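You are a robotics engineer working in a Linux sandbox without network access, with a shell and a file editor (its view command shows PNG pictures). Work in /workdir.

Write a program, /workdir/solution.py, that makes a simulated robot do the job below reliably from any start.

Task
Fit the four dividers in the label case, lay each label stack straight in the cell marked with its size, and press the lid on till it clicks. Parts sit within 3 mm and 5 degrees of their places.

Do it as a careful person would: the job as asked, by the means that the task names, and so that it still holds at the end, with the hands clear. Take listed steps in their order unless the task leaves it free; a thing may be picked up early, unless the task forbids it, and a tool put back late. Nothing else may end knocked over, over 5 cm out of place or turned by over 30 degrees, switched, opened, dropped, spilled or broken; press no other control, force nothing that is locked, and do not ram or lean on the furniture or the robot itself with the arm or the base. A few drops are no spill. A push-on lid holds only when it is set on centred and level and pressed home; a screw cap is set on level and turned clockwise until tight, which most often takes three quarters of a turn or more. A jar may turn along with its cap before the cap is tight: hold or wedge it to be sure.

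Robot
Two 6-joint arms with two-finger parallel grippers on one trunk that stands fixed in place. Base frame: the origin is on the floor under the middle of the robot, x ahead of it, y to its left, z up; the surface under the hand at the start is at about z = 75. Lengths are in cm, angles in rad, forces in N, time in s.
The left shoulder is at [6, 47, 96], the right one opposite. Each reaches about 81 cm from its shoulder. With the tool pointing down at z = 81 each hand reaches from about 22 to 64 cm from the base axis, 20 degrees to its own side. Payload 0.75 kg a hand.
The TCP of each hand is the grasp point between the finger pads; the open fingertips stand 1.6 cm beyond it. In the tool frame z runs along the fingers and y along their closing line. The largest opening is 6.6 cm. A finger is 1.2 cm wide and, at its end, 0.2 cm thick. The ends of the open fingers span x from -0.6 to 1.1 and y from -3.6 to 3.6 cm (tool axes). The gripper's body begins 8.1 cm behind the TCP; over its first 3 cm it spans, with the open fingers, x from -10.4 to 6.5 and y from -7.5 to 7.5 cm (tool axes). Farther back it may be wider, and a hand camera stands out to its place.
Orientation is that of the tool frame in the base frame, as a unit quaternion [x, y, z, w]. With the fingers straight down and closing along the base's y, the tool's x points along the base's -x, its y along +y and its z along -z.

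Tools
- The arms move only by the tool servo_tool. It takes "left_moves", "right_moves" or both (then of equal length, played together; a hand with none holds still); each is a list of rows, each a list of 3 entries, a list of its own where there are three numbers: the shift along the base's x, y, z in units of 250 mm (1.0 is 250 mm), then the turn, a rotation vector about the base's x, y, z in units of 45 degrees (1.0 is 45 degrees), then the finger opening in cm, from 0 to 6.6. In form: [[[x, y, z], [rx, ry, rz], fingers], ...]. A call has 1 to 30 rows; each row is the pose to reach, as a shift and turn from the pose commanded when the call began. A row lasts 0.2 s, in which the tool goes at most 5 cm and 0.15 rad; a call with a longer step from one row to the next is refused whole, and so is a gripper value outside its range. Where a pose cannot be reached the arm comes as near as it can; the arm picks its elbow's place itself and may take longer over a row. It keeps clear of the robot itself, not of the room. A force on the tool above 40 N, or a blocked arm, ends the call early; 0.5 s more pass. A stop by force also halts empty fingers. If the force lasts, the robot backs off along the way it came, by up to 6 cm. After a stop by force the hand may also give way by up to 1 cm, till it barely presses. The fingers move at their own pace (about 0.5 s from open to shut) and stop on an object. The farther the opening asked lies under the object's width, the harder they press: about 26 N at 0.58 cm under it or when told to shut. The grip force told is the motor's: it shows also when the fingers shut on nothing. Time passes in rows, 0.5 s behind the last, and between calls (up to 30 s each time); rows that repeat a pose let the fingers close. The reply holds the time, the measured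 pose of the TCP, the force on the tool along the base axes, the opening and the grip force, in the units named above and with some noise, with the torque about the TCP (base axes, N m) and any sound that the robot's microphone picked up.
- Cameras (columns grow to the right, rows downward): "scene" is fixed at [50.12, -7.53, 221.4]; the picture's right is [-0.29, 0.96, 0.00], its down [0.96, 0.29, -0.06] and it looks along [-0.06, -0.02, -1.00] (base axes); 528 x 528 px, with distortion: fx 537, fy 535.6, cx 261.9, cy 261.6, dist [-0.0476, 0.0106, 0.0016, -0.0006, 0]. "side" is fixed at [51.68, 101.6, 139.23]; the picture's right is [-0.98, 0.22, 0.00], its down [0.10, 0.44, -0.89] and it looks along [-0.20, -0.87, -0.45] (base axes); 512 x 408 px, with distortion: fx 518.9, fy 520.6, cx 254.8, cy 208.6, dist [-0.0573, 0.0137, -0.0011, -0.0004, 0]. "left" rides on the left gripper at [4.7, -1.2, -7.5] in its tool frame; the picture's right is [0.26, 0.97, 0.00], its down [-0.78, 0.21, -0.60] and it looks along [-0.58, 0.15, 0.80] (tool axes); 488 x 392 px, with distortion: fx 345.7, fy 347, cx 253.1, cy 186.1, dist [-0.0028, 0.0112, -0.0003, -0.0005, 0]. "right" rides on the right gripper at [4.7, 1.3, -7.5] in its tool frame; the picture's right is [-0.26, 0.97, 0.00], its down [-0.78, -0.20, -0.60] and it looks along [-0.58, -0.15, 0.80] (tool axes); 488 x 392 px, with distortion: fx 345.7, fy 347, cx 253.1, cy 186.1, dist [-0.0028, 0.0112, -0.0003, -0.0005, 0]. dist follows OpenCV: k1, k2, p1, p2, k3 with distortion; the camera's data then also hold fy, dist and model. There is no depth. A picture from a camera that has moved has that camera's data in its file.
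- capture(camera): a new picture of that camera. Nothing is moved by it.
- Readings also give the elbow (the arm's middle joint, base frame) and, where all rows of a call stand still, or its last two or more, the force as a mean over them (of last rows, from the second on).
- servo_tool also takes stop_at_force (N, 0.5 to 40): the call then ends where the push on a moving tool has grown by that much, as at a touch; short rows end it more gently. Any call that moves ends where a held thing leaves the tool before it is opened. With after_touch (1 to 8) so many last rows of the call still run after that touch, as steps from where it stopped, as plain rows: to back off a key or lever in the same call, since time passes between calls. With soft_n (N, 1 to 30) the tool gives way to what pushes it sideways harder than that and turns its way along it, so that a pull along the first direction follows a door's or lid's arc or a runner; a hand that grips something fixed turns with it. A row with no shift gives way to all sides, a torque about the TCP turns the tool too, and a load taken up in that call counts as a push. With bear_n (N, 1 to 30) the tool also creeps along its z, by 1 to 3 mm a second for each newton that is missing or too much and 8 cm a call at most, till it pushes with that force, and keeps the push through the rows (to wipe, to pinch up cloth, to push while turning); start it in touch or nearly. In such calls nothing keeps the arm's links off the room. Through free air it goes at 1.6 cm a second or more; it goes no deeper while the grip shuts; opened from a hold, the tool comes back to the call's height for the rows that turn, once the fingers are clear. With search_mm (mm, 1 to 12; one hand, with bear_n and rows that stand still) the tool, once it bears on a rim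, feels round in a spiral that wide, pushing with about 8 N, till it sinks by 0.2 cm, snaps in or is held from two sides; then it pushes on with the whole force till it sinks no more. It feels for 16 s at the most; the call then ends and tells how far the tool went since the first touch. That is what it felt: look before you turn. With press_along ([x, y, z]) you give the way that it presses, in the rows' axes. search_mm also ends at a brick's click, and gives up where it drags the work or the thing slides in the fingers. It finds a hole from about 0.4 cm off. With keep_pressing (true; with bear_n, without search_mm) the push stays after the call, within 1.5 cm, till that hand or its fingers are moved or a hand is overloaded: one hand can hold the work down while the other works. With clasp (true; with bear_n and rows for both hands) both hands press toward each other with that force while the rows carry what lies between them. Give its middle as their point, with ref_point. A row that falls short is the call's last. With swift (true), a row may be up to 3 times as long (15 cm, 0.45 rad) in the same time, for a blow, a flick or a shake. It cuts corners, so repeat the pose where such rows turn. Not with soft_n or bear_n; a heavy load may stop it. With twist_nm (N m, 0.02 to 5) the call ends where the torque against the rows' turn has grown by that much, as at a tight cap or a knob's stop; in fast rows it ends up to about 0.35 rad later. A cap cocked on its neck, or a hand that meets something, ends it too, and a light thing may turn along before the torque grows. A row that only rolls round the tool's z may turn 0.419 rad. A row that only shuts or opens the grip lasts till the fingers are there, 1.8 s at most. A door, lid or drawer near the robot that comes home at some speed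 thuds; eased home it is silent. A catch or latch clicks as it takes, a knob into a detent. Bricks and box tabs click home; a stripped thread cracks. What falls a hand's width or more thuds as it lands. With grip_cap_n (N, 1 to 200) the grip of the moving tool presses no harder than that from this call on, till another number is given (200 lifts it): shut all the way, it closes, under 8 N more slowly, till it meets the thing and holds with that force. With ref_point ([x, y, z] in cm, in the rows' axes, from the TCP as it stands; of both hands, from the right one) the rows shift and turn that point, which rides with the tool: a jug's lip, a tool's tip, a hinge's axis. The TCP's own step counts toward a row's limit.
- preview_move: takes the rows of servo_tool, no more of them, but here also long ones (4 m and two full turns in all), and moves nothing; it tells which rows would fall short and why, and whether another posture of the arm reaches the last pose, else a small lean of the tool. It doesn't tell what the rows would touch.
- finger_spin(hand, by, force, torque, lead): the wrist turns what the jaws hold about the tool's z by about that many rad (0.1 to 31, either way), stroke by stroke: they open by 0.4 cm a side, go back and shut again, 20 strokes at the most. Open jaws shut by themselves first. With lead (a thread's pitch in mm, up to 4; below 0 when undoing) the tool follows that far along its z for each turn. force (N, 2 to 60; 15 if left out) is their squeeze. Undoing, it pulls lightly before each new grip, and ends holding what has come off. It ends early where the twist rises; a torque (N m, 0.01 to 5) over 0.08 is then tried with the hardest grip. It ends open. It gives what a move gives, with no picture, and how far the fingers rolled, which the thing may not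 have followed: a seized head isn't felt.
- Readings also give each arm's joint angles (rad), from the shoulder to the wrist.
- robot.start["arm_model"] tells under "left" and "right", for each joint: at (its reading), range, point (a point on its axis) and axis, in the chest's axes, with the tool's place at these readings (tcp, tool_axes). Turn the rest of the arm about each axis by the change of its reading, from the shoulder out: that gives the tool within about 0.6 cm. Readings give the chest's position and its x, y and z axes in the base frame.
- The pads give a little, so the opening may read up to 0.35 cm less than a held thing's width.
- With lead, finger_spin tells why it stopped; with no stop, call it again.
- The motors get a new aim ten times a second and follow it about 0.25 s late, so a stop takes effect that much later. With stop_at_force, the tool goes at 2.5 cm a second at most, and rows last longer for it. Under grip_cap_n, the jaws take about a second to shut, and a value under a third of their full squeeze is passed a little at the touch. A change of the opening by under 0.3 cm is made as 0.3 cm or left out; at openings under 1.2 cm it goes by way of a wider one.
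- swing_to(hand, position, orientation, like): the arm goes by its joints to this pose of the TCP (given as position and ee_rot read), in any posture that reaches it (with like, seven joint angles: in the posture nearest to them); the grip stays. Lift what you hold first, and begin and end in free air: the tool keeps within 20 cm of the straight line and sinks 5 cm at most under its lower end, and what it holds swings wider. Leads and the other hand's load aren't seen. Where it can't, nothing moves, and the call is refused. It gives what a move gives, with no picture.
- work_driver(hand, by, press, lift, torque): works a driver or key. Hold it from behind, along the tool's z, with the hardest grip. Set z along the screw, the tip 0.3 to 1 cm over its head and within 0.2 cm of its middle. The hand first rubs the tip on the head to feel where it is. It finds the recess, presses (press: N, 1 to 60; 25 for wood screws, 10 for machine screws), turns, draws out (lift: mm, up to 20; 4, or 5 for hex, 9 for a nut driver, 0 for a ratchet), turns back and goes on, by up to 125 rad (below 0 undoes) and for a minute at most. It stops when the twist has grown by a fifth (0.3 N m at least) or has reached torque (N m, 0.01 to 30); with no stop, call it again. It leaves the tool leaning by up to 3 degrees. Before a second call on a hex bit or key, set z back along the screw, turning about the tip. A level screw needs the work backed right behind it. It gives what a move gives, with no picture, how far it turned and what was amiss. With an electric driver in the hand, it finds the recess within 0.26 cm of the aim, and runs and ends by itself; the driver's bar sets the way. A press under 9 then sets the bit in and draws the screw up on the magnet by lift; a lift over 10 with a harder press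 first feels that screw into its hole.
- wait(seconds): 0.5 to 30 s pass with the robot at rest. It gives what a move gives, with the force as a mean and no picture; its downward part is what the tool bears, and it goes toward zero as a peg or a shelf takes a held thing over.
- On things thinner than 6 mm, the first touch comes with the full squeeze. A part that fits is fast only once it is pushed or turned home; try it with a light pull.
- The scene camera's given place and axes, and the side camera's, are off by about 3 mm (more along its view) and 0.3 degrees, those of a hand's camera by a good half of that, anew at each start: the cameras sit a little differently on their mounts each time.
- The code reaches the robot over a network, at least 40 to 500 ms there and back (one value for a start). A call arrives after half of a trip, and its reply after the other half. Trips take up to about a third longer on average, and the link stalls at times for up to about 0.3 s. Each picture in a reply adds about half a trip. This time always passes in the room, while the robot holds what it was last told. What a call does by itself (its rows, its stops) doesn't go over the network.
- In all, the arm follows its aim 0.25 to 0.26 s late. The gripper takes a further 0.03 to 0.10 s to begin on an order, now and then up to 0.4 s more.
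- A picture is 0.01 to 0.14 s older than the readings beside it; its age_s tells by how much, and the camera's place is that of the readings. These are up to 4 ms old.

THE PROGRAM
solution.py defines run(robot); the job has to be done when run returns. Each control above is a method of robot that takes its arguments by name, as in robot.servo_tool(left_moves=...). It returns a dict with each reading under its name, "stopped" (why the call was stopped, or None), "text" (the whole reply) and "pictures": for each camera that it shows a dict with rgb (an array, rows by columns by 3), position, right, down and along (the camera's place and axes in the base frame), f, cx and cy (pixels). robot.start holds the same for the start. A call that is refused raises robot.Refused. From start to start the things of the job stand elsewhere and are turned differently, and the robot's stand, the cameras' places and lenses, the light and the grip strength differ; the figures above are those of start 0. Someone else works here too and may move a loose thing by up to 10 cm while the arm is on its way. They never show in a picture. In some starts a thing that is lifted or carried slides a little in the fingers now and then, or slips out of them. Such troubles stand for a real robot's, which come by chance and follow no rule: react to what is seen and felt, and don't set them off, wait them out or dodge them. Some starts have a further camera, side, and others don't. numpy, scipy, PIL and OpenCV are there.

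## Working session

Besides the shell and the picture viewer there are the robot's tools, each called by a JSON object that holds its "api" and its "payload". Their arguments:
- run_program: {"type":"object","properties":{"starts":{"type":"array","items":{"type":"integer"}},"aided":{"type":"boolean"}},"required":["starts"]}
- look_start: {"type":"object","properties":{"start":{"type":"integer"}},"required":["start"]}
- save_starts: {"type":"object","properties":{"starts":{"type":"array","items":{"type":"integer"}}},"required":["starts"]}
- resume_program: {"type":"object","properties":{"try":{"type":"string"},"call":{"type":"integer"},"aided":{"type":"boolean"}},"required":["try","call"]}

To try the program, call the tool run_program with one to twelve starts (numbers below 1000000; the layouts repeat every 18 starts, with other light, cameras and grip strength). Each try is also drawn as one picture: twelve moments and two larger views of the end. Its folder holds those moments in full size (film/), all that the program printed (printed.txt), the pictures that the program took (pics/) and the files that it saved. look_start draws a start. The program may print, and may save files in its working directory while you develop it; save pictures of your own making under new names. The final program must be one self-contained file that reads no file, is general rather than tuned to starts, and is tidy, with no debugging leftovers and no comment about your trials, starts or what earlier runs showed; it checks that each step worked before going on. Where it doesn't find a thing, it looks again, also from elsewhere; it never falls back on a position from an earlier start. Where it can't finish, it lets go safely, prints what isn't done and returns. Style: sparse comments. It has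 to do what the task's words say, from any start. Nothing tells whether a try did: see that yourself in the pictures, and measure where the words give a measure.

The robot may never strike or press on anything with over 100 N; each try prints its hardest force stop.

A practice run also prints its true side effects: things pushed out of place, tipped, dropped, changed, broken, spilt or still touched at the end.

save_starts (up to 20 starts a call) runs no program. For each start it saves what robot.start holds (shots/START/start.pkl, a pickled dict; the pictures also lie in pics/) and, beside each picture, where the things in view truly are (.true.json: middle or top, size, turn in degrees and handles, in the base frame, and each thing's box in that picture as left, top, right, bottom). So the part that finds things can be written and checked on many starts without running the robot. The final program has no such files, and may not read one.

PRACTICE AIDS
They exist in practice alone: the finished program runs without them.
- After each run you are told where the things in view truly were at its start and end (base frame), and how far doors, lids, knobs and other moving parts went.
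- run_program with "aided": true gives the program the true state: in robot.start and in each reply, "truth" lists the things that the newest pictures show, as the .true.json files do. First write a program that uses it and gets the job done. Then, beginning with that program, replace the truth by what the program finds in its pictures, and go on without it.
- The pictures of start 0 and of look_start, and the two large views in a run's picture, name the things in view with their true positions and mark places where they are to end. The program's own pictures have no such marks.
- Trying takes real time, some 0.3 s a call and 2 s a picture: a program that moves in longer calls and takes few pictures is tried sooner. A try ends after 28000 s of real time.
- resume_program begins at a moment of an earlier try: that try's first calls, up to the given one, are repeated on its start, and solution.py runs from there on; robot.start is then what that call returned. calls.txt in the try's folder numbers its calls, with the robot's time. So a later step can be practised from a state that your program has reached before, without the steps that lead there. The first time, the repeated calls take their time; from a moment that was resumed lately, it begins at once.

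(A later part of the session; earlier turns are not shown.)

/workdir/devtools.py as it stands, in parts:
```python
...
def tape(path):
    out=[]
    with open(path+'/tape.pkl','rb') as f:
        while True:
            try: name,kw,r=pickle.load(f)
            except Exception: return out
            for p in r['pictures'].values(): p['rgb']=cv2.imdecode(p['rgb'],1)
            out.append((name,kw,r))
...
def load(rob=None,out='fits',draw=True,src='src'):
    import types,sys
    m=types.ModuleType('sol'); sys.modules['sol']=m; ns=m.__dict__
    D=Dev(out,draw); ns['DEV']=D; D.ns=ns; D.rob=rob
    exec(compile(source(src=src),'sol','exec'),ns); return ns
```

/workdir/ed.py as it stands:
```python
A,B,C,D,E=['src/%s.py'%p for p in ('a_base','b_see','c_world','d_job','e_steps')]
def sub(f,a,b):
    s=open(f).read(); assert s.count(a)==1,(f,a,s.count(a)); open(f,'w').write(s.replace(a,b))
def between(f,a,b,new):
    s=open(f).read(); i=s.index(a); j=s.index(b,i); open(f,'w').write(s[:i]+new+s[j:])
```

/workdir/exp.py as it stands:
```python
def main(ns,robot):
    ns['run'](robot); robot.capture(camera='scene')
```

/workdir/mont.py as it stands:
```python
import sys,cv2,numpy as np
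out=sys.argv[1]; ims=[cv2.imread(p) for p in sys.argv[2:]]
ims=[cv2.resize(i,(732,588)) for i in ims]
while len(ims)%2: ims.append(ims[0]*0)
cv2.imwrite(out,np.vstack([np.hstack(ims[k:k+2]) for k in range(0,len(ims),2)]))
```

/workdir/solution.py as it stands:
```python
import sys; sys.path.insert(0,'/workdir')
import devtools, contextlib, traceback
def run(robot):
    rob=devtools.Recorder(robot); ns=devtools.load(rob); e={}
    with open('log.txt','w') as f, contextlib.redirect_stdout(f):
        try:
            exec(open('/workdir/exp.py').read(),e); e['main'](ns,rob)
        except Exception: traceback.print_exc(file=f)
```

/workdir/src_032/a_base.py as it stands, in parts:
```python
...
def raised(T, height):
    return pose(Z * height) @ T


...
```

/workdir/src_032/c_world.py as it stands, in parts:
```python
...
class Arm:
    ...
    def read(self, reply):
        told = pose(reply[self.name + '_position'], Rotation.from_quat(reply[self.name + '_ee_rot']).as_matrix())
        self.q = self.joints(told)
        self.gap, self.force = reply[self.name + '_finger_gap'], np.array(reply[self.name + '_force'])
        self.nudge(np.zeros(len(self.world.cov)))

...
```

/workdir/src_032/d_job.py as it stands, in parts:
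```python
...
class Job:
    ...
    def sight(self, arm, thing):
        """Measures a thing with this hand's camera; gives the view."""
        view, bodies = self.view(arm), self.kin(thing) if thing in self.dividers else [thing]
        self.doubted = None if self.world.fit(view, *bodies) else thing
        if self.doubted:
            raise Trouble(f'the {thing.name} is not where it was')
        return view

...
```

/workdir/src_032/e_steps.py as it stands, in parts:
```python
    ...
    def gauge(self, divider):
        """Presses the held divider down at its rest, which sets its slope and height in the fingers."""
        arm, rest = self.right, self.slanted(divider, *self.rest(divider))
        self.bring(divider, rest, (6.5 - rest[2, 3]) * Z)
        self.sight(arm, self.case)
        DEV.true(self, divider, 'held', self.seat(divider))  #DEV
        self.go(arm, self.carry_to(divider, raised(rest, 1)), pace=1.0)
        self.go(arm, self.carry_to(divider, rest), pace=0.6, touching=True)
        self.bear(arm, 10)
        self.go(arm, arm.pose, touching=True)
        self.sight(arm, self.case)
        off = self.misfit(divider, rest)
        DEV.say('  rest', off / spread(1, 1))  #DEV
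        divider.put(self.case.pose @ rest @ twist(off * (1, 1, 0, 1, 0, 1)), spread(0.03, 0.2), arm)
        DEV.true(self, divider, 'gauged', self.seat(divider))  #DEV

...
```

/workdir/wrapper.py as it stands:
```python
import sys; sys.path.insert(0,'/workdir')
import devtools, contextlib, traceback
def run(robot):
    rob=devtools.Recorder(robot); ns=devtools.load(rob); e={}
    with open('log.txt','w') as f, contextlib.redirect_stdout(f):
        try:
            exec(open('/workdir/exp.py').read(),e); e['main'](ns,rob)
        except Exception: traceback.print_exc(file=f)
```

```bash
cd /workdir; sed -n '/^c76 ==/,/^c198 ==/p' runs/032_start3029/log.txt | cut -c1-130 | head -190
```

```text
c76 == long divider 0
  t136 c78 r n37 [ 52.6 -35.3  88.8] err [-0.1  4.5  5.3] [-1.8  2.5  0.3] F [ 7.  1. -1.] g 6.6  
  t136 c78 l n1 [34.2 26.1 92. ] err [ 2.3 -1.9  4.3] [-0.3 -0.5  0.1] F [ 1. -1. -2.] g 6.6  
  fit31 r short+long +short n401 share 0.66 0.63 rms 0.31 sur 1 hue 1.00 
  side true-est [-1.51 -0.43]
  t140 c80 r n20 [ 52.8 -23.3  83.4] err [-0.9 -1.3 -1.6] [-1.9  1.4  1.2] F [0. 0. 1.] g 6.6  
  t140 c80 l n1 [33.8 26.4 91.2] err [-2.1  1.3 -3.8] [ 0.   0.6 -0.1] F [0. 0. 2.] g 6.6  
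  fit32 r short+long +short n312 share 0.71 0.69 rms 0.35 sur 3 hue 1.00 
  t142 c82 r n6 [ 52.8 -27.2  79.8] err [-1.3 -0.5 -1.9] [ 0.1  0.3 -0.4] F [ 9.  3. -2.] g 6.6  
  pick true-est [-1.6  -0.45]
  t144 c83 r n2 [ 53.1 -27.2  79.3] err [ 1.1 -0.1  2. ] [-0.  -0.4  0.1] F [-5. -2.  1.] g 2.01  
  t145 c84 r n4 [ 52.8 -27.3  77.6] err [-1.1 -1.3  1.2] [-0.1 -0.2 -0.1] F [-1. -0.  1.] g 2.01  
  t146 c85 r n2 [ 53.  -27.   77.6] err [0.1 1.3 0.5] [-0.  -0.1  0.1] F [-7. -2.  1.] g 2.01  
  t147 c86 r n2 [ 53.  -27.1  77.5] err [ 0.5  0.2 -0.3] [0.2 0.  0.2] F [3. 2. 1.] g 2.01  
  t148 c87 r n1 [ 53.  -27.1  77.5] err [0. 0. 0.] [0. 0. 0.] F [1. 0. 2.] g 0.21  
  t150 c88 r n5 [ 53.1 -27.1  80.1] err [ 0.7  0.7 -3.7] [-0.1  0.7 -0.1] F [ 1.  0. -3.] g 0.21  
  t154 c89 r n20 [44.2 -8.1 83.4] err [-0.8 -1.5 -2.2] [-3.4  0.7  0.6] F [ 5.  5. -2.] g 0.21  
  fit33 r case n261 share 1.00 0.99 rms 0.26 sur 1 hue 1.00 
  held [  1.75   0.98   5.94  -0.62 -12.49   0.8 ] true [1.43 0.97 4.1 ] 1 12
  t156 c91 r n6 [44.2 -7.9 80.2] err [ 0.1 -0.1  2.9] [ 0.  -0.2 -0.1] F [1. 1. 2.] g 0.21  
  t158 c92 r n3 [44.1 -8.  78.9] err [-1.1 -1.   0.2] [ 0.2  0.2 -0.1] F [-0.  0.  2.] g 0.21  
  t160 c94 r n1 [44.1 -8.  78.8] err [-0.1  0.3 -0.2] [ 0.2  0.2 -0.2] F [-0. -0.  6.] g 0.21  
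  fit34 r case n134 share 0.96 0.95 rms 0.26 sur 0 hue 1.00 
  rest [ 0.1  -0.11 -0.07 -0.44  0.34 -0.18]
  gauged [ 1.54  0.89  1.42 -0.43 -9.01 -0.22] true [1.33 0.87 0.  ] -1 9
  t162 c96 r n5 [44.3 -7.3 79.2] err [ 0.2  0.6 -0. ] [ 0.2 -0.  -0.1] F [-4. -4.  1.] g 0.21  
  t163 c97 r n4 [44.4 -6.4 79.2] err [ 1.3 -2.6 -0.1] [ 0.2  0.1 -0.1] F [-5. -5.  1.] g 0.21  
  fit35 r case n161 share 0.86 0.84 rms 0.18 sur 1 hue 1.00 
  pushed [ 0.16  1.11  1.75 -0.05 -8.81  0.29] true [0.05 1.05 0.3 ] 1 9
  case went -0.26 -0.01
  t165 c99 r n6 [43.3 -7.2 80. ] err [ 0.7 -0.9 -1.1] [-0.2  0.2 -0.1] F [ 5.  4. -2.] g 0.21  
  t166 c100 r n1 [43.1 -7.  80. ] err [-1.1  0.4 -0.6] [-0.1  0.1 -0.1] F [ 4.  5. -2.] g 0.21  
  t167 c101 r n5 [43.4 -6.1 80.2] err [ 1.4 -1.7  0.9] [ 0.3 -0.1 -0.3] F [-4. -5.  0.] g 0.21  
  fit36 r case n171 share 0.92 0.86 rms 0.29 sur 2 hue 1.00 
  pushed [-0.05  0.14  2.8   0.   -1.95  0.26] true [-0.02  0.15  2.5 ] 0 2
  case went -0.33 -0.0
    trim 1 [0.08] -0.01
  t170 c104 r n6 [43.2 -6.  79.5] err [-0.3 -1.  -0.4] [ 0.3 -0.2  0.2] F [ 6.  5. -2.] g 0.21  
  fit37 r case n150 share 0.99 0.99 rms 0.33 sur 4 hue 1.00 
  level [ 0.04 -0.01  2.14  0.16  0.29  0.61] true [0.13 0.05 2.1 ] 1 0
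    trim 1 [-0.01] 0.15
  t173 c107 r n4 [43.4 -5.9 79.3] err [ 1.  -0.5  1.9] [ 0.4 -0.2 -0.2] F [-1. -3.  2.] g 0.21  
    trim 1 [-0.06] -0.09
    trim 1 [0.] -0.16
    trim 1 [-0.03] 0.15
  t178 c112 r n2 [43.4 -5.7 79.2] err [1.3 2.6 4.9] [ 0.6 -0.8  0.2] F [-2. -0.  2.] g 0.21  
  down [-0.28  0.14  1.8   0.74  0.62  0.16] [-1.9 -0.3  2.4]
long divider: it sticks above its place
  (trouble at call 112 )
c112 == long divider 1
  t180 c113 r n6 [43.5 -5.7 83.2] err [0.9 0.1 0.6] [ 0.3 -0.2 -0. ] F [ 2.  0. -3.] g 0.21  
  t183 c114 l n12 [ 3.6 22.5 99.9] err [4.  2.9 1.8] [-0.2 -0.3 -0.3] F [-0. -2. -2.] g 6.6  
  t187 c115 r n18 [  3.5 -21.9 101. ] err [ 3.7  3.1 12.2] [ 1.3 -0.3  0.2] F [-1.  3.  0.] g 0.21  
case 0.81 [46.25 -5.25] -3.0
rack 0.78 [ 52.5  -25.25] -1.5
  t192 c117 r n14 [44.3 -7.  82.5] err [ -3.7  -4.3 -10.4] [-1.   0.8  0. ] F [-4. -4.  2.] g 0.21  
  fit38 r case n260 share 1.00 0.99 rms 0.24 sur 1 hue 1.00 
  held [  1.75   0.88   5.08  -0.93 -10.09  -0.66] true [1.59 0.93 3.5 ] 0 10
  t194 c119 r n5 [44.3 -6.8 79.7] err [-1.3  0.3 -0.9] [-0.1  0.3 -0.2] F [ 0. -1.  1.] g 0.21  
  t195 c120 r n2 [44.4 -6.7 78.8] err [-0.   0.4 -0.2] [ 0.  -0.1  0.5] F [1. 0. 7.] g 0.21  
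  t197 c122 r n1 [44.4 -6.7 78.8] err [ 0.1  0.5 -0.4] [ 0.2 -0.   0.2] F [1. 2. 8.] g 0.21  
  fit39 r case n124 share 0.91 0.87 rms 0.16 sur 1 hue 1.00 
  rest [-0.1  -0.01  0.01  0.44  0.28  0.81]
  gauged [ 1.34  0.99  1.39  0.37 -9.01  0.84] true [1.18 1.01 0.  ] 1 9
  t198 c124 r n4 [44.4 -6.1 79.2] err [-0.2  1.7  0.4] [ 0.1 -0.3  0.3] F [-4. -5.  0.] g 0.21  
  t200 c125 r n4 [44.7 -5.2 79.1] err [ 2.  -2.  -1.2] [-0.   0.  -0.1] F [-5. -6.  0.] g 0.21  
  fit40 r case n161 share 0.87 0.85 rms 0.27 sur 1 hue 1.00 
  pushed [ 0.15  1.19  1.65 -0.01 -9.03  0.22] true [-0.03  1.15  0.3 ] 0 9
  case went -0.31 0.02
  t202 c127 r n7 [43.6 -6.1 79.9] err [ 1.2 -1.7 -2.2] [-0.2  0.4 -0.3] F [ 4.  5. -2.] g 0.21  
  t203 c128 r n1 [43.4 -5.9 80.1] err [-0.5  0.   0.2] [ 0.1 -0.1  0.4] F [ 5.  6. -1.] g 0.21  
  t205 c129 r n5 [43.5 -4.6 80.3] err [0.3 0.8 2. ] [ 0.5 -0.2 -0.1] F [-4. -4. -0.] g 0.21  
  missed [-0.65  0.03  2.89  0.21 -1.69 -0.15] true [-0.67  0.11  2.6 ] 0 2
  t206 c130 r n6 [43.4 -5.9 80. ] err [-0.4 -0.2 -1. ] [ 0.1 -0.4  0.1] F [1. 2. 1.] g 0.21  
  fit41 r case n132 share 1.00 1.00 rms 0.29 sur 0 hue 1.00 
  t208 c132 r n5 [43.5 -4.6 80.4] err [0.4 0.9 2.6] [ 0.3 -0.1  0. ] F [-5. -6. -0.] g 0.21  
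  missed [-0.65  0.04  2.95  0.08 -1.92  0.01] true [-0.67  0.01  2.7 ] 0 2
  t210 c133 r n6 [43.3 -5.9 80.1] err [-1.1 -0.1  0.3] [-0.2  0.5 -0.3] F [0. 0. 0.] g 0.21  
  fit42 r case n126 share 1.00 1.00 rms 0.21 sur 0 hue 1.00 
  t212 c135 r n5 [43.8 -4.7 80.3] err [ 3.2 -0.6  2.2] [ 0.  -0.2  0.1] F [-5. -4.  1.] g 0.21  
  missed [-0.5   0.33  2.91  0.21 -2.21  0.07] true [-0.14  0.23  2.6 ] 1 2
  t214 c136 r n6 [43.5 -5.9 80.1] err [ 0.6 -0.5 -0.1] [ 0.1 -0.2  0.1] F [0. 1. 1.] g 0.21  
  fit43 r case n132 share 0.66 0.08 rms 0.41 sur 3 hue 0.93 FAIL
  fit44 r case n127 share 1.00 1.00 rms 0.27 sur 1 hue 1.00 
  t218 c138 r n7 [43.6 -4.1 80.3] err [0.7 1.2 2.4] [ 0.3 -0.6  0.4] F [-4. -4.  1.] g 0.21  
  missed [-0.68  0.08  2.93  0.57 -1.93  0.44] true [-0.72 -0.01  2.6 ] 0 2
  t220 c139 r n6 [43.4 -5.4 80. ] err [-0.2  0.  -0.9] [-0.1  0.1  0.1] F [2. 1. 0.] g 0.21  
  fit45 r case n124 share 1.00 1.00 rms 0.20 sur 0 hue 1.00 
  t221 c141 r n5 [43.6 -4.  80.4] err [0.5 1.9 2.9] [ 0.1 -0.4  0. ] F [-4. -6.  0.] g 0.21  
  missed [-0.75  0.05  2.99  0.38 -2.13  0.01] true [-0.82 -0.01  2.7 ] 0 2
  t223 c142 r n6 [43.5 -5.3 80.2] err [0.3 1.  1.1] [ 0.1 -0.1 -0.2] F [-1. -1.  2.] g 0.21  
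  fit46 r case n153 share 0.93 0.88 rms 0.28 sur 0 hue 1.00 
  t225 c144 r n5 [43.6 -4.2 80.3] err [0.9 0.3 1.9] [ 0.2 -0.  -0. ] F [-4. -4.  1.] g 0.21  
  fit47 r case n177 share 0.95 0.88 rms 0.33 sur 0 hue 1.00 
  pushed [-0.6   0.1   2.9  -0.01 -2.07 -0.13] true [-0.73  0.09  2.6 ] 0 2
  case went 0.02 0.54
  t226 c146 r n2 [43.7 -3.6 80.3] err [1.  0.9 1.9] [ 0.4 -0.   0.2] F [-4. -5.  0.] g 0.21  
  fit48 r case n187 share 0.96 0.90 rms 0.33 sur 0 hue 1.00 
  pushed [-0.65  0.08  2.89  0.03 -1.91  0.14] true [-1.33  0.05  2.6 ] 0 2
  case went -0.01 1.14
long divider: it does not meet the wall
  (trouble at call 147 )
c147 == long divider 2
  t228 c148 r n6 [43.7 -3.4 84.2] err [ 0.5  1.6 -1. ] [ 0.  -0.2  0.4] F [ 0.  1. -3.] g 0.21  
  t229 c149 l n1 [ 3.1 21.9 99.6] err [-0.4 -3.3 -1.3] [ 0.2 -0.4 -0. ] F [ 1.  2. -1.] g 6.6  
  t233 c150 r n18 [  3.7 -22.  101.2] err [ 4.9  2.8 14.1] [ 1.4 -0.2 -0. ] F [-0.  4.  0.] g 0.21  
case 0.81 [46.25 -4.5 ] -3.0
rack 0.81 [ 52.5  -25.25] -1.5
  t238 c152 r n14 [44.4 -6.4 82.4] err [ -2.3  -5.1 -11. ] [-0.8  0.9  0. ] F [-3. -4.  0.] g 0.21  
  fit49 r case n252 share 1.00 0.99 rms 0.26 sur 1 hue 1.00 
  held [ 1.86  0.94  5.04 -0.83 -9.91  0.59] true [1.61 0.96 3.5 ] 1 10
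  t240 c154 r n5 [44.2 -5.8 79.8] err [-3.   1.9  0. ] [-0.2  0.2 -0.1] F [1. 1. 2.] g 0.21  
  t241 c155 r n3 [44.4 -6.  78.8] err [-0.4 -0.5 -0.1] [-0.1 -0.1 -0.2] F [-0. -0.  4.] g 0.21  
  t243 c157 r n1 [44.4 -6.  78.8] err [-0.1  0.2 -0.3] [ 0.2 -0.1  0.1] F [2. 3. 9.] g 0.21  
  fit50 r case n130 share 0.94 0.91 rms 0.22 sur 1 hue 1.00 
  rest [-0.   -0.02 -0.01  0.37  0.37 -0.04]
  gauged [ 1.44  0.98  1.4   0.38 -9.01 -0.01] true [1.32 0.94 0.  ] 0 9
  t245 c159 r n5 [44.5 -5.4 79.2] err [ 0.1  0.  -0.2] [ 0.2 -0.2 -0.1] F [-4. -4.  2.] g 0.21  
  t246 c160 r n4 [44.8 -4.4 79.2] err [ 2.2 -1.7 -0.3] [-0.1 -0.4  0.1] F [-5. -6.  1.] g 0.21  
  fit51 r case n161 share 0.90 0.86 rms 0.33 sur 2 hue 1.00 
  pushed [ 0.16  1.23  1.74  0.4  -9.07  0.31] true [-0.01  1.25  0.3 ] 0 9
  case went -0.35 -0.01
  t249 c162 r n7 [43.6 -5.1 79.9] err [ 1.2 -0.3 -2.2] [-0.5 -0.1  0.1] F [ 5.  6. -2.] g 0.21  
  t250 c163 r n1 [43.5 -5.1 80.1] err [-0.4 -0.5 -0.1] [0.1 0.3 0.1] F [ 5.  6. -2.] g 0.21  
  t251 c164 r n5 [43.5 -3.7 80.3] err [-0.8  1.3  2.4] [ 0.2 -0.3 -0. ] F [-5. -5.  1.] g 0.21  
  missed [-0.68 -0.08  2.93  0.26 -1.99 -0.03] true [-0.72 -0.01  2.6 ] 0 2
  t253 c165 r n6 [43.4 -5.1 80. ] err [-1.4 -0.6 -0.9] [ 0.3 -0.1 -0.3] F [0. 0. 1.] g 0.21  
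  fit52 r case n122 share 1.00 1.00 rms 0.22 sur 1 hue 1.00 
  t255 c167 r n6 [43.6 -3.8 80.4] err [0.6 0.6 2.5] [ 0.2 -0.1  0.1] F [-4. -5.  1.] g 0.21  
  missed [-0.62  0.06  2.94  0.13 -2.06  0.12] true [-0.63  0.1   2.6 ] 0 2
  t257 c168 r n6 [43.5 -5.1 80.2] err [ 0.5 -0.5  0.5] [ 0.1 -0.   0.3] F [2. 1. 1.] g 0.21  
  fit53 r case n144 share 0.92 0.88 rms 0.21 sur 0 hue 1.00 
  t258 c170 r n5 [43.6 -3.7 80.3] err [0.5 1.5 2.4] [-0.1 -0.  -0. ] F [-4. -4.  0.] g 0.21  
  missed [-0.7   0.05  2.93  0.06 -2.36 -0.02] true [-0.72 -0.01  2.6 ] 0 2
  t260 c171 r n6 [43.6 -5.  80.1] err [ 1.  -0.   0.3] [-0.3  0.1 -0.3] F [1. 0. 1.] g 0.21  
  fit54 r case n148 share 0.92 0.88 rms 0.23 sur 0 hue 1.00 
  t262 c173 r n5 [43.5 -3.6 80.3] err [-0.6  1.8  2.4] [ 0.1 -0.1  0.3] F [-4. -4.  0.] g 0.21  
  missed [-0.73 -0.06  2.93  0.14 -2.13  0.31] true [-0.82 -0.11  2.6 ] 0 2
  t264 c174 r n6 [43.4 -5.  80.1] err [-0.4  0.   0.1] [ 0.1 -0.   0. ] F [-0. -0.  1.] g 0.21  
  fit55 r case n130 share 1.00 1.00 rms 0.22 sur 0 hue 1.00 
  t266 c176 r n5 [43.6 -3.7 80.3] err [0.7 1.2 2.3] [0.2 0.1 0.2] F [-4. -4.  1.] g 0.21  
  missed [-0.68  0.06  2.92 -0.13 -2.05  0.18] true [-0.73  0.09  2.6 ] 0 2
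  t268 c177 r n6 [43.4 -5.  79.9] err [-1.  -0.2 -1.7] [0.1 0.1 0. ] F [1. 0. 0.] g 0.21  
  t268 c178 r n2 [43.8 -4.9 80.5] err [2.7 1.6 3.9] [-0.  -0.2  0.1] F [-4. -4.  1.] g 0.21  
  t269 c179 r n2 [43.5 -5.  80.1] err [ 0.1  0.1 -0.4] [ 0.  -0.1  0. ] F [ 5.  6. -2.] g 0.21  
  fit56 r case n137 share 0.99 0.99 rms 0.31 sur 1 hue 1.00 
  t271 c181 r n5 [43.7 -3.8 80.2] err [ 0.9 -0.3  0.8] [ 0.1  0.1 -0. ] F [-5. -5.  1.] g 0.21  
  fit57 r case n169 share 0.86 0.84 rms 0.25 sur 4 hue 1.00 
  pushed [-0.04  0.12  2.76 -0.02 -2.14  0.73] true [-0.09  0.13  2.4 ] 1 2
  case went -0.47 -0.01
    trim 1 [-0.02] -0.13
  t274 c184 r n6 [43.5 -3.7 79.4] err [-0.7  0.  -1. ] [-0.3  0.2  0.1] F [ 6.  5. -3.] g 0.21  
  fit58 r case n149 share 0.94 0.89 rms 0.30 sur 3 hue 1.00 
  level [-0.05 -0.04  2.07 -0.2  -0.26  0.27] true [-0.07 -0.07  2.  ] 0 0
    trim 0 [-0.03] -0.27
  t276 c186 r n3 [43.5 -3.7 79.2] err [ 0.2 -0.7  1.4] [-0.1 -0.1  0. ] F [1. 1. 1.] g 0.21  
    trim 1 [-0.06] 0.01
    trim 1 [0.15] -0.05
    trim 0 [-0.05] -0.05
  t281 c191 r n3 [43.5 -3.7 78.8] err [-0.2  0.2  1.1] [-0.1  0.3 -0.2] F [-4. -5.  1.] g 0.21  
  t282 c192 r n3 [43.4 -3.8 78.3] err [-1.1 -0.3 -0.4] [-0.2  0.1 -0.2] F [-3. -3.  1.] g 0.21  
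  t283 c193 r n2 [43.5 -3.7 78.1] err [-0.2  0.6  2.3] [ 0.1 -0.2 -0.2] F [-0. -1.  2.] g 0.21  
  t284 c194 r n3 [43.5 -3.7 77.6] err [0.  0.7 2.7] [-0.1 -0.1 -0.2] F [-2. -3.  1.] g 0.21  
  down [-0.16  0.12  0.06  0.27  0.39 -0.05] [-0.1  0.3  3.3]
  t287 c196 r n1 [43.7 -3.6 77.4] err [ 0.2  0.3 -0.4] [0. 0. 0.] F [-3. -2.  2.] g 0.21  
  t288 c197 r n1 [43.7 -3.5 77.4] err [0. 0. 0.] [0. 0. 0.] F [-0. -1.  0.] g 1.3  
  t289 c198 r n5 [43.8 -3.5 80.3] err [ 0.6  1.  -0.9] [-0.  -0.  -0.1] F [ 0. -0. -3.] g 1.3  
c198 == short divider 0
```

```bash
cd /workdir; cat > t75.py <<'E'
import sys,pickle,numpy as np
run,a,b=sys.argv[1],int(sys.argv[2]),int(sys.argv[3]); f=open(f'runs/{run}/tape.pkl','rb'); last=None
for n in range(b+1):
    name,kw,r=pickle.load(f)
    tr=r.get('truth'); tr=(tr['things'] if isinstance(tr,dict) else tr) or []
    now={(t['name'],*t['centre'],t['yaw']) for t in tr}
    if n>=a:
        new=[x for x in now-seen]
        print(n,name,kw.get('camera',''),[k for k in kw if 'moves' in k],r.get('left_position'),r.get('left_finger_gap'),r.get('right_position'),r.get('right_finger_gap'),new)
    seen=now|seen if n else now
E
python t75.py 032_start3046 345 360 | cut -c1-220; echo; python t75.py 032_start3058 244 256 | cut -c1-220; sed -n '/^c252 ==/,/^c3[0-9][0-9] ==/p' runs/032_start3058/log.txt | grep -v "^  t[0-9]" | head -50
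```

```text
c252 == S 1
case 0.65 [ 48.5 -11.5] -3.0
L 1.96 [61.75 13.75] -6.0
M 1.85 [50.5 22.5] -12.0
S 0.75 [51.25  5.75] -24.0
XXXL 1.86 [61.   5.5] -12.0
XXL 1.94 [62.5  21.75] 0.0
6XL 1.9 [55.75 14.  ] -6.0
5XL 1.85 [49.75 14.25] -6.0
4XL 1.92 [56.5 22. ] 0.0
  fit68 r S n76 share 0.94 0.88 rms 0.47 sur 2 hue 1.00 
  fit69 r S n76 share 0.94 0.88 rms 0.52 sur 1 hue 1.00 
  pick true-est [-0.13  0.36]
  fit70 r case n293 share 0.94 0.90 rms 0.20 sur 1 hue 1.00 
  fit71 r S n30 share 1.00 1.00 rms 0.21 sur 1 hue 1.00 
  rel [-0.24  0.2   5.73  0.71  0.81  1.01] true [-0.12  0.16  5.6 ] 1 2
  fit72 r case n227 share 0.85 0.77 rms 0.21 sur 1 hue 1.00 
  fit73 r S n30 share 1.00 1.00 rms 0.21 sur 0 hue 1.00 
  rel [ 0.25 -0.18  2.81  0.23 -0.27 -0.35] true [ 0.3  -0.21  2.8 ] -1 1
    trim 3 [-0.05 -0.01] -0.07
  down [-0.01  0.08  0.31  0.55 -0.06  0.07] 0.45
  fit74 r case n432 share 0.93 0.89 rms 0.21 sur 5 hue 1.00 
  fit75 r S n46 share 1.00 1.00 rms 0.10 sur 2 hue 1.00 
placed [-0.2   0.07 -0.   -0.   -0.   -0.21] true [-0.12  0.06  0.  ] -1 0
S: it lies askew
  (trouble at call 277 )
c277 == S 2
case 0.65 [ 48.5 -11.5] -6.0
L 1.96 [61.75 13.75] -6.0
M 1.85 [50.5 22.5] -12.0
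XXXL 1.85 [61.   5.5] -12.0
XXL 1.93 [62.5  21.75] 0.0
6XL 1.57 [55.75 14.  ] -6.0
5XL 1.84 [49.75 14.5 ] -6.0
4XL 1.93 [56.5 22. ] 0.0
  fit76 r S n46 share 1.00 1.00 rms 0.12 sur 1 hue 1.00 
  fit77 r S n46 share 1.00 1.00 rms 0.16 sur 0 hue 1.00 
  pick true-est [-0.03  0.33]
  fit78 r case n336 share 0.92 0.87 rms 0.22 sur 1 hue 1.00 
  fit79 r S n30 share 1.00 1.00 rms 0.24 sur 0 hue 1.00 
  rel [-0.08  0.14  5.3  -0.03 -0.07 -0.06] true [-0.02  0.17  5.3 ] -1 0
  fit80 r case n266 share 0.89 0.81 rms 0.24 sur 1 hue 1.00 
  fit81 r S n30 share 1.00 1.00 rms 0.24 sur 0 hue 1.00 
  rel [-0.09  0.11  2.97 -0.14 -0.02 -0.14] true [-0.02  0.07  3.  ] -1 0
    trim 1 [-0.03 -0.  ] 0.27
  down [-0.01  0.01  0.21 -0.33  0.34 -0.27] 0.36
  fit82 r case n518 share 0.90 0.83 rms 0.23 sur 1 hue 1.00 
  fit83 r S n46 share 1.00 1.00 rms 0.11 sur 1 hue 1.00 
placed [-0.13 -0.03 -0.    0.   -0.   -0.09] true [-0.11 -0.04  0.  ] -1 0
c301 == 5XL 0Traceback (most recent call last):
  File "/workdir/t75.py", line 6, in <module>
    now={(t['name'],*t['centre'],t['yaw']) for t in tr}
                                 ~^^^^^^^
KeyError: 'yaw'
Traceback (most recent call last):
  File "/workdir/t75.py", line 6, in <module>
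    now={(t['name'],*t['centre'],t['yaw']) for t in tr}
                                 ~^^^^^^^
KeyError: 'yaw'
```

```bash
cd /workdir; sed -i "s/t\['yaw'\])/t.get('yaw'))/; s/for t in tr}/for t in tr if 'label' in t['name'] and 'centre' in t}/" t75.py; python t75.py 032_start3046 345 357 | cut -c1-200; echo; python t75.py 032_start3058 244 253 | cut -c1-200; python mont.py m1.png runs/032_start3058/fits/060.jpg runs/032_start3046/fits/109.jpg
```

```text
345 servo_tool  ['left_moves'] [56.33, 8.03, 79.48] 3.78 [34.4, -44.46, 92.02] 6.55 []
346 servo_tool  ['left_moves'] [56.26, 8.06, 79.28] 3.78 [34.39, -44.46, 92.02] 6.55 []
347 servo_tool  ['left_moves'] [56.06, 8.13, 78.98] 2.65 [34.38, -44.45, 92.03] 6.55 [('label stack', 55.1, 6.2, 76.6, -90.0)]
348 servo_tool  ['left_moves'] [55.78, 8.2, 81.56] 2.65 [34.37, -44.45, 92.03] 6.55 [('label stack', 54.8, 6.3, 79.1, -90.0)]
349 servo_tool  ['left_moves'] [43.25, 6.55, 82.8] 2.65 [34.36, -44.45, 92.04] 6.55 [('label stack', 42.1, 4.6, 80.4, -99.0)]
350 capture left [] None None None None [('label stack', 42.1, 4.6, 80.3, -99.0)]
351 servo_tool  ['left_moves'] [42.94, 7.16, 79.01] 2.65 [34.36, -44.46, 92.05] 6.55 [('label stack', 41.6, 5.3, 76.6, -99.0)]
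352 servo_tool  ['left_moves'] [42.9, 7.17, 78.97] 3.94 [34.35, -44.47, 92.05] 6.55 [('label stack', 41.6, 5.3, 76.5, -99.0)]
353 servo_tool  ['left_moves'] [42.84, 7.54, 82.06] 3.94 [34.35, -44.47, 92.06] 6.55 []
354 servo_tool  ['right_moves', 'left_moves'] [33.22, 36.61, 92.88] 3.94 [41.09, 4.47, 83.05] 6.55 [('label stack', 47.3, 7.7, 76.5, -99.0)]
355 capture right [] None None None None []
356 servo_tool  ['left_moves'] [3.25, 23.55, 99.54] 3.94 [41.06, 4.41, 82.83] 6.55 []
357 servo_tool  ['right_moves'] [3.25, 23.52, 99.66] 3.94 [3.38, -21.37, 101.02] 6.55 []

244 servo_tool  ['left_moves'] [55.74, 7.7, 79.17] 2.65 [34.46, -43.69, 93.29] 6.54 [('label stack', 55.0, 6.1, 76.6, -90.0)]
245 servo_tool  ['left_moves'] [55.82, 7.54, 81.6] 2.65 [34.44, -43.69, 93.29] 6.54 [('label stack', 55.2, 5.9, 79.0, -90.0)]
246 servo_tool  ['left_moves'] [49.42, 8.25, 83.1] 2.65 [34.42, -43.69, 93.29] 6.54 [('label stack', 48.2, 6.8, 80.3, -114.0)]
247 capture left [] None None None None [('label stack', 48.2, 6.9, 80.1, -114.0)]
248 servo_tool  ['left_moves'] [49.69, 8.24, 79.34] 2.65 [34.39, -43.68, 93.32] 6.54 [('label stack', 48.5, 6.9, 76.6, -114.0)]
249 servo_tool  ['left_moves'] [49.83, 8.17, 79.3] 3.95 [34.39, -43.68, 93.32] 6.54 [('label stack', 48.5, 6.9, 76.5, -114.0)]
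250 servo_tool  ['left_moves'] [49.89, 8.14, 81.84] 3.95 [34.38, -43.68, 93.32] 6.54 []
251 servo_tool  ['right_moves', 'left_moves'] [34.06, 37.96, 93.46] 3.95 [47.91, 5.5, 83.11] 6.54 []
252 capture right [] None None None None [('label stack', 51.4, 5.9, 76.5, -110.0)]
253 servo_tool  ['left_moves'] [2.78, 23.14, 99.79] 3.95 [47.89, 5.45, 82.94] 6.54 []
```

View /workdir/m1.png

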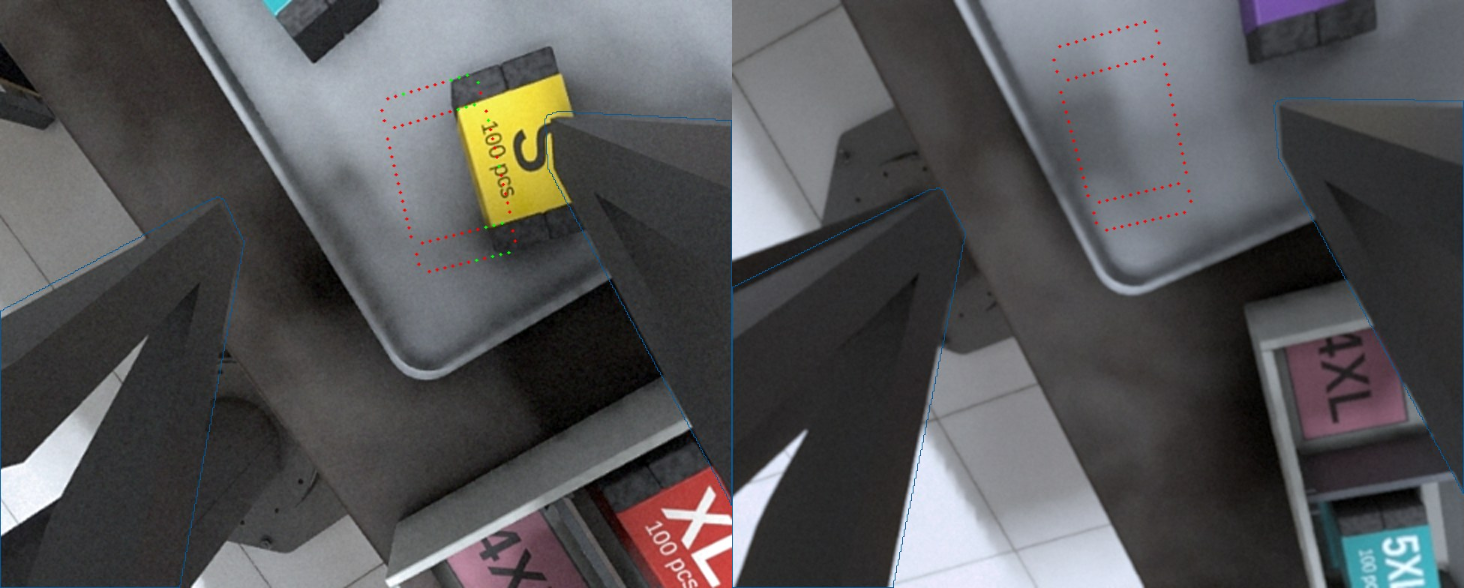

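```bash
cd /workdir; python - <<'E'
from ed import *
sub(E,'''                self.sight(arm, self.case)
                continue
''','''                self.sight(arm, self.case)
                beyond = raised(beyond, -np.clip(0.6 * high, -0.2, 0.2))
                continue
''')
E
ls runs | cut -c1-3 | uniq -c | tr '\n' ' '; echo; grep -h -E "^[A-Za-z0-9 ]+: " runs/02[4-9]*/log.txt runs/03*/log.txt | grep -v "^ " | sed -E 's/^(S|M|L|X+L|[456]XL):/stack:/; s/the (S|M|L|X+L|[456]XL) is/the stack is/' | cut -c1-90 | sort | uniq -c | sort -rn; grep -l "left the fingers" runs/0*/log.txt | while read f; do echo $f $(grep "left the fingers" $f); done
```

```text
      1 002       1 003       4 004       2 005       4 006       2 007       2 008       6 009       6 010      12 011       1 012       1 013       1 014       1 015       1 016       6 017       6 018       6 019      12 020       8 023       6 024       1 025       1 026       4 027       9 028      10 029      12 030       6 031      10 032 
     31 stack: the stack is not where it was
     14 stack: it lies askew
      7 stack: it is out of reach
      7 long divider: it sticks above its place
      6 case: it is not in sight
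      5 stack: something is in its way
      5 short divider: it sticks above its place
      3 short divider: the case is not where it was
      3 long divider: it does not meet the wall
      3 case: stopped in row 30 (left hand): the arm was blocked (hand on the other arm); the comm
      2 stack: the case is not where it was
      2 long divider: the long divider is not where it was
      1 stack: not found: M, 4XL
      1 stack: it left the fingers
runs/011_start196/log.txt long divider: it left the fingers
runs/011_start301/log.txt long divider: it left the fingers
runs/031_start3031/log.txt XXXL: it left the fingers
```

```bash
cd /workdir; grep -l "hand on the other arm" runs/0*/log.txt; grep -B8 -A8 "left the fingers" runs/011_start196/log.txt | cut -c1-200; echo ....; grep -B8 -A8 "left the fingers" runs/011_start301/log.txt | cut -c1-200; echo ....; grep -B8 -A22 "left the fingers" runs/031_start3031/log.txt | cut -c1-200; cat slip.py | head -30
```

```text
runs/029_start3013/log.txt
  fit210 l case n448 share 0.53 rms 0.44 sur 14 FAIL
  fit211 l case n438 share 0.91 rms 0.34 sur 1 
  fit212 l long  n103 share 0.41 rms 0.59 sur 15 FAIL
  fit213 l long  n103 share 0.43 rms 0.56 sur 11 FAIL
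  rel [ 0.09 -0.47  4.89  0.95 -2.03 -0.76] true [ 4.36 -0.28 -0.07] 1 11
  t500 c373 r n1 [ 49.4 -25.1  78.8] err [ 3.4  4.8 13.1] [ 0.7 -1.2 -0.1] F [-12.  -5.  28.] g 0.22  
  t501 c374 r n1 [ 49.5 -25.1  78.7] err [ 3.8  5.  12.3] [ 0.7 -1.3  0.1] F [-8. -2. 34.] g 0.22  
  t502 c375 r n1 [ 49.3 -25.4  77.1] err [ 1.7  2.3 -3.5] [ 0.1 -0.6  0.2] F [-2.  1. 26.] g 0.0  
long divider: it left the fingers
  (trouble at call 375 )
c375 == long divider 2
  t503 c376 r n1 [ 49.3 -25.4  77.1] err [0. 0. 0.] [0. 0. 0.] F [-2. -0. 25.] g 0.64  
  t505 c377 r n5 [ 48.5 -26.1  78.7] err [ -7.5  -6.7 -24. ] [-1.5  2.2  0.1] F [ 4.  2. -2.] g 0.4  
  t512 c378 l n30 [ 12.2  21.9 101.1] err [ 2.1 -3.8 13.5] [ 2.9  0.3 -0.2] F [ 1. -3.  0.] g 6.6  
  t512 c378 r n18 [ 12.3 -22.3 100.3] err [3.  0.2 6. ] [ 0.  -0.7 -0.1] F [1. 4. 0.] g 0.4  
case 0.84 [ 51.  -20.5] 3.0
rack 0.91 [ 53. -51.] 3.0
....
  fit263 l long  n70 share 0.34 rms 0.62 sur 10 FAIL
  rel [0.02 0.21 3.4  0.46 1.26 0.08] true [ 0.54  0.29 -0.07] 0 9
  t708 c394 r n1 [37.9 -3.2 78.7] err [ 4.3  4.  12.3] [ 1.4 -0.7 -0.1] F [-5. -8. 20.] g 0.21  
  t710 c395 r n1 [37.9 -3.2 78.7] err [ 4.3  4.1 12.3] [ 1.2 -0.8 -0.3] F [-1. -3. 26.] g 0.21  
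  t711 c396 r n1 [37.9 -3.2 78.7] err [ 4.5  4.4 12.1] [ 1.2 -1.  -0.2] F [-2. -5. 33.] g 0.22  
  t712 c397 r n1 [37.9 -3.2 78.7] err [ 4.5  4.7 12.1] [ 1.3 -0.9 -0.2] F [-3. -5. 33.] g 0.21  
  entry [-0.51  0.4   3.4   0.79  1.37 -0.23]
  t715 c398 r n6 [37.8 -3.3 77.2] err [3.6 3.9 9.3] [ 1.  -0.5 -0.2] F [-2. -3.  6.] g 0.07 stopped in row 6 (right hand): the force on the tool passed its limit at 40 N (the readings are from after t
long divider: it left the fingers
  (trouble at call 398 )
c398 == long divider 1
  t716 c399 r n1 [37.8 -3.3 77.2] err [0. 0. 0.] [0. 0. 0.] F [-1. -1.  1.] g 0.55  
  t718 c400 r n5 [38.1 -3.1 81.7] err [2.8 2.9 4.5] [ 0.3 -0.4  0. ] F [ 0.  1. -3.] g 0.55  
  t725 c401 l n30 [ 12.2  22.1 100.7] err [ 1.6 -2.1  9.5] [2.1 0.5 0.1] F [ 1. -4.  1.] g 6.59  
  t725 c401 r n14 [ 12.4 -22.2 100.9] err [ 3.9  0.7 11.4] [ 0.9 -1.  -0. ] F [ 1.  3. -1.] g 0.55  
case 0.73 [40.25 -2.75] -6.0
rack 0.69 [ 42.25 -37.25] 15.0
....
  t388 c281 r n1 [54.3 -0.2 80.5] err [0.9 1.6 4. ] [ 0.8 -0.4  0.2] F [1. 1. 3.] g 3.8  
  t389 c282 r n1 [54.2 -0.4 80. ] err [ 0.3 -0.6 -0.3] [-0.  -0.1 -0.2] F [-3. -2.  1.] g 3.8  
  t390 c283 r n2 [54.1 -0.4 78.2] err [-1.3 -1.2 -2.3] [-0.6  0.6 -0.1] F [-6. -4.  2.] g 3.8  
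  t391 c284 r n2 [54.2 -0.3 78.1] err [-0.6  0.2 -3.5] [ 0.1 -0.1 -0.1] F [ 8.  6. -3.] g 3.8  
  t392 c285 r n2 [54.2 -0.3 78.4] err [-0.2  0.1 -0.7] [-0.3  0.1  0.1] F [-2. -1. -3.] g 3.8  
  t394 c286 r n1 [54.2 -0.3 78.6] err [0. 0. 0.] [0. 0. 0.] F [-2. -1.  0.] g 2.68  
  t395 c287 r n4 [54.2 -0.3 81.1] err [-0.1 -0.1 -4.5] [-0.2  0.3  0. ] F [ 1.  1. -5.] g 2.68  
  t398 c288 r n6 [42.6 -0.5 84.4] err [11.   5.1 28.4] [ 0.6 -0.4  0.1] F [0. 0. 1.] g 0.0 stopped in row 5 (right hand): the held thing left the tool; the commanded pose is now the measured one 
XXXL: it left the fingers
  (trouble at call 288 )
c288 == XXXL 1
  t400 c289 l n11 [  3.6  22.3 100.3] err [4.  0.9 5.6] [-1.1 -0.6 -0.1] F [ 0. -0. -3.] g 3.96  
  t405 c290 r n21 [  3.9 -21.9 101.8] err [ 7.1  3.1 20.1] [ 1.7 -0.2  0.3] F [0. 4. 2.] g 0.0  
case 0.75 [ 48.75 -16.  ] 3.0
L 1.59 [54.5  9. ] 6.0
M 1.56 [42.5  16.75] -6.0
XXXL 0.64 [50.5  1. ] 0.0
XXL 1.6 [54.5 17. ] 12.0
4XL 1.56 [48.5 17. ] 6.0
  t411 c292 r n20 [50.4 -0.8 83.2] err [ -0.7  -5.2 -13. ] [-0.7  0.7 -0.6] F [2. 1. 2.] g 6.58  
  t411 c292 l n10 [33.7 32.6 90.9] err [-3.3 -0.6 -6.2] [0.4 1.2 0.1] F [-1.  0.  1.] g 3.96  
  fit90 r XXXL n76 share 0.86 0.82 rms 0.44 sur 1 hue 1.00 
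  t412 c294 r n2 [50.   0.4 81. ] err [-4.   3.1 -0.4] [-0.2  0.1  0.6] F [2. 1. 1.] g 6.58  
  fit91 r XXXL n76 share 0.96 0.91 rms 0.56 sur 0 hue 1.00 
  pick true-est [0.35 0.36]
  t413 c296 r n1 [50.4  0.1 80. ] err [ 0.3 -0.4 -0.6] [ 0.1 -0.2  0.2] F [2. 0. 2.] g 5.02  
  t414 c297 r n3 [50.4 -0.  78.4] err [-0.4 -1.4 -0.8] [-0.3  0.3  0. ] F [-6. -6.  2.] g 3.82  
  t416 c298 r n1 [50.5  0.1 78.5] err [0. 0. 0.] [0. 0. 0.] F [-7. -6.  2.] g 2.64  
  t418 c299 r n5 [50.5  0.1 81. ] err [ 0.6 -0.3 -4.7] [-0.5  0.2 -0.3] F [-0. -0. -3.] g 2.64  
  t420 c300 r n6 [ 48.8 -17.   84.9] err [-0.3  2.6  8.7] [ 0.8 -0.1 -0. ] F [ 7.  3. -2.] g 2.64  
  fit92 r case n304 share 0.98 0.96 rms 0.28 sur 0 hue 1.00 
import sys,glob,numpy as np,hist
from scipy.spatial.transform import Rotation as R
np.set_printoptions(precision=1,suppress=True)
for d in sorted(glob.glob(sys.argv[1]+'*')):
    t=hist.light(d); out=[]; ev=[]; prev={}; pw=None; n=0; tilts=[]
    for i,(nm,k,r) in enumerate(t):
        for h in('left','right'):
            if h+'_finger_gap' in r and not(2.2<r[h+'_finger_gap']<2.8 and r[h+'_grip_force']>5): prev.pop(h,None)
        if 'left_finger_gap' in r: last=r
        if not r['pictures']: continue
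        r=dict(last,**r)
        T=hist.things(r)
        for h in('left','right'):
            if 2.2<r[h+'_finger_gap']<2.8 and r[h+'_grip_force']>5:
                p=np.array(r[h+'_position']); S=[x for x in T if x['name']=='label stack']
                if not S: continue
                x=min(S,key=lambda x:np.linalg.norm(x['centre']-p)); Rm=R.from_quat(r[h+'_ee_rot']).as_matrix(); v=x['centre']-p
                if np.linalg.norm(v)>4: continue
                tilts.append(x['tilt'])
                if h in prev:
                    n+=1
                    if np.abs(v-prev[h][0]).max()>.25 or abs(x['tilt']-prev[h][1])>2: out.append(f"c{i} {v-prev[h][0]} t{prev[h][1]}>{x['tilt']}")
                prev[h]=(v,x['tilt'])
    print(d[-8:],n,'tilts',np.bincount(tilts) if tilts else '',*out)
```

```bash
cd /workdir; cat > t76.py <<'E'
import sys,pickle,numpy as np
run,a,b=sys.argv[1],int(sys.argv[2]),int(sys.argv[3]); f=open(f'runs/{run}/tape.pkl','rb')
for n in range(b+1):
    name,kw,r=pickle.load(f)
    tr=r.get('truth'); tr=(tr['things'] if isinstance(tr,dict) else tr) or []
    now={(t['name'],*t['centre'],t.get('yaw'),t.get('tilt')) for t in tr if 'label' in t['name'] and 'centre' in t}
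    if n>=a: print(n,name,kw.get('camera',''),r.get('right_position'),r.get('right_finger_gap'),r.get('right_grip_force'),list(now-seen), r['text'][:400] if r['stopped'] else '')
    seen=now|seen if n else now
E
python t76.py 031_start3031 283 300 | cut -c1-620; python slip.py runs/03 2>&1 | cut -c1-260
```

```text
283 servo_tool  [54.67, -0.13, 78.66] 3.8 0.1 [] 
284 servo_tool  [54.76, -0.01, 78.54] 3.8 0.1 [] 
285 servo_tool  [54.79, -0.01, 78.82] 3.8 0.0 [] 
286 servo_tool  [54.76, 0.01, 78.97] 2.68 11.3 [('label stack', 54.9, 1.4, 76.8, -93.0, 7)] 
287 servo_tool  [54.71, 0.04, 81.53] 2.68 11.4 [('label stack', 54.8, 1.3, 79.3, -93.0, 6)] 
288 servo_tool  [43.35, -0.16, 84.73] 0.0 2.3 [('label stack', 50.8, 1.7, 76.5, -92.0, 0)] time: 397.5
left_position: [34.03, 32.62, 90.94]
left_ee_rot: [-0.691, 0.704, -0.12, -0.114]
left_force: [-2.2, 0.4, 0.0]
left_wrist_torque: [-0.03, -0.09, 0.08]
left_finger_gap: 3.96
left_grip_force: 0.1
left_joint angles: [0.274, -0.066, 0.0, 2.22, 0.403, 0.929, 1.59]
left_elbow: [9.77, 45.91, 126.31]
right_position: [43.35, -0.16, 84.73]
right_ee_rot: [0.657, 0.677, 0.291, -0.16]
right_force: [
289 servo_tool  [43.35, -0.16, 84.73] 0.0 1.4 [] 
290 servo_tool  [3.06, -21.33, 101.88] 0.0 1.7 [] 
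291 capture scene None None None [] 
292 servo_tool  [50.99, -0.29, 83.64] 6.58 0.2 [] 
293 capture right None None None [] 
294 servo_tool  [50.59, 0.85, 81.43] 6.58 0.1 [] 
295 capture right None None None [] 
296 servo_tool  [51.05, 0.49, 80.51] 5.02 0.1 [] 
297 servo_tool  [50.99, 0.38, 78.87] 3.82 0.0 [] 
298 servo_tool  [51.11, 0.51, 78.95] 2.64 11.8 [('label stack', 50.9, 1.7, 76.5, -92.0, 0)] 
299 servo_tool  [51.12, 0.51, 81.49] 2.64 11.3 [('label stack', 51.0, 1.7, 79.0, -92.0, 1)] 
300 servo_tool  [49.69, -16.65, 85.23] 2.64 11.1 [('label stack', 49.2, -15.3, 82.9, -87.0, 1)] 
tart3013 9 tilts [10 12  1]
tart3014 9 tilts [ 8 11]
tart3018 9 tilts [10 11]
tart3019 9 tilts [11 10]
tart3020 9 tilts [ 8 17]
tart3021 9 tilts [ 4 14]
tart3022 5 tilts [4 9]
tart3023 9 tilts [ 8 12]
tart3024 9 tilts [ 7 16] c414 [-0.2 -0.1  0.3] t1>1
tart3025 10 tilts [12  8  1]
tart3026 9 tilts [ 5 15]
tart3027 9 tilts [ 9 11  1] c271 [0.1 0.2 0.3] t2>0 c299 [0.1 0.3 0.2] t1>0
tart3029 4 tilts [2 5 1 1] c275 [-0.  -0.1  0.1] t3>0
tart3031 9 tilts [ 4 17  1]
tart3035 10 tilts [ 9 15  2] c462 [-0.   0.  -0.5] t1>2
tart3038 9 tilts [12 13]
tart3040 9 tilts [ 7 13  3]
tart3058 0 tilts 
tart3029 9 tilts [9 8 2 0 1 0 0 1] c414 [ 0.1 -0.4 -0.3] t2>1 c450 [ 0.1 -0.3 -0.3] t1>0
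tart3041 10 tilts [ 7 13  0  1  1]
tart3042 9 tilts [11 12]
tart3043 9 tilts [ 7 12]
tart3044 9 tilts [ 8 12]
tart3045 9 tilts [ 7 14] c280 [0.1 0.3 0.3] t1>0
tart3046 9 tilts [ 5 20]
tart3047 9 tilts [11 11] c387 [ 0.2 -0.3 -0.3] t1>0
tart3048 9 tilts [ 6 12  1]
tart3058 10 tilts [ 9 14  2]
```

```bash
cd /workdir; cat build.py; cmp solution.py wrapper.py && echo wrapper-saved; python build.py solution.py; wc solution.py; grep -c DEV solution.py; python -c "import ast;ast.parse(open('solution.py').read())"; awk 'length>130' solution.py | wc -l; cp -r src src_033
```

```text
import devtools,sys
open(sys.argv[1],'w').write(devtools.source(dev=False))
wrapper-saved
 1476  8761 71100 solution.py
0
2
```

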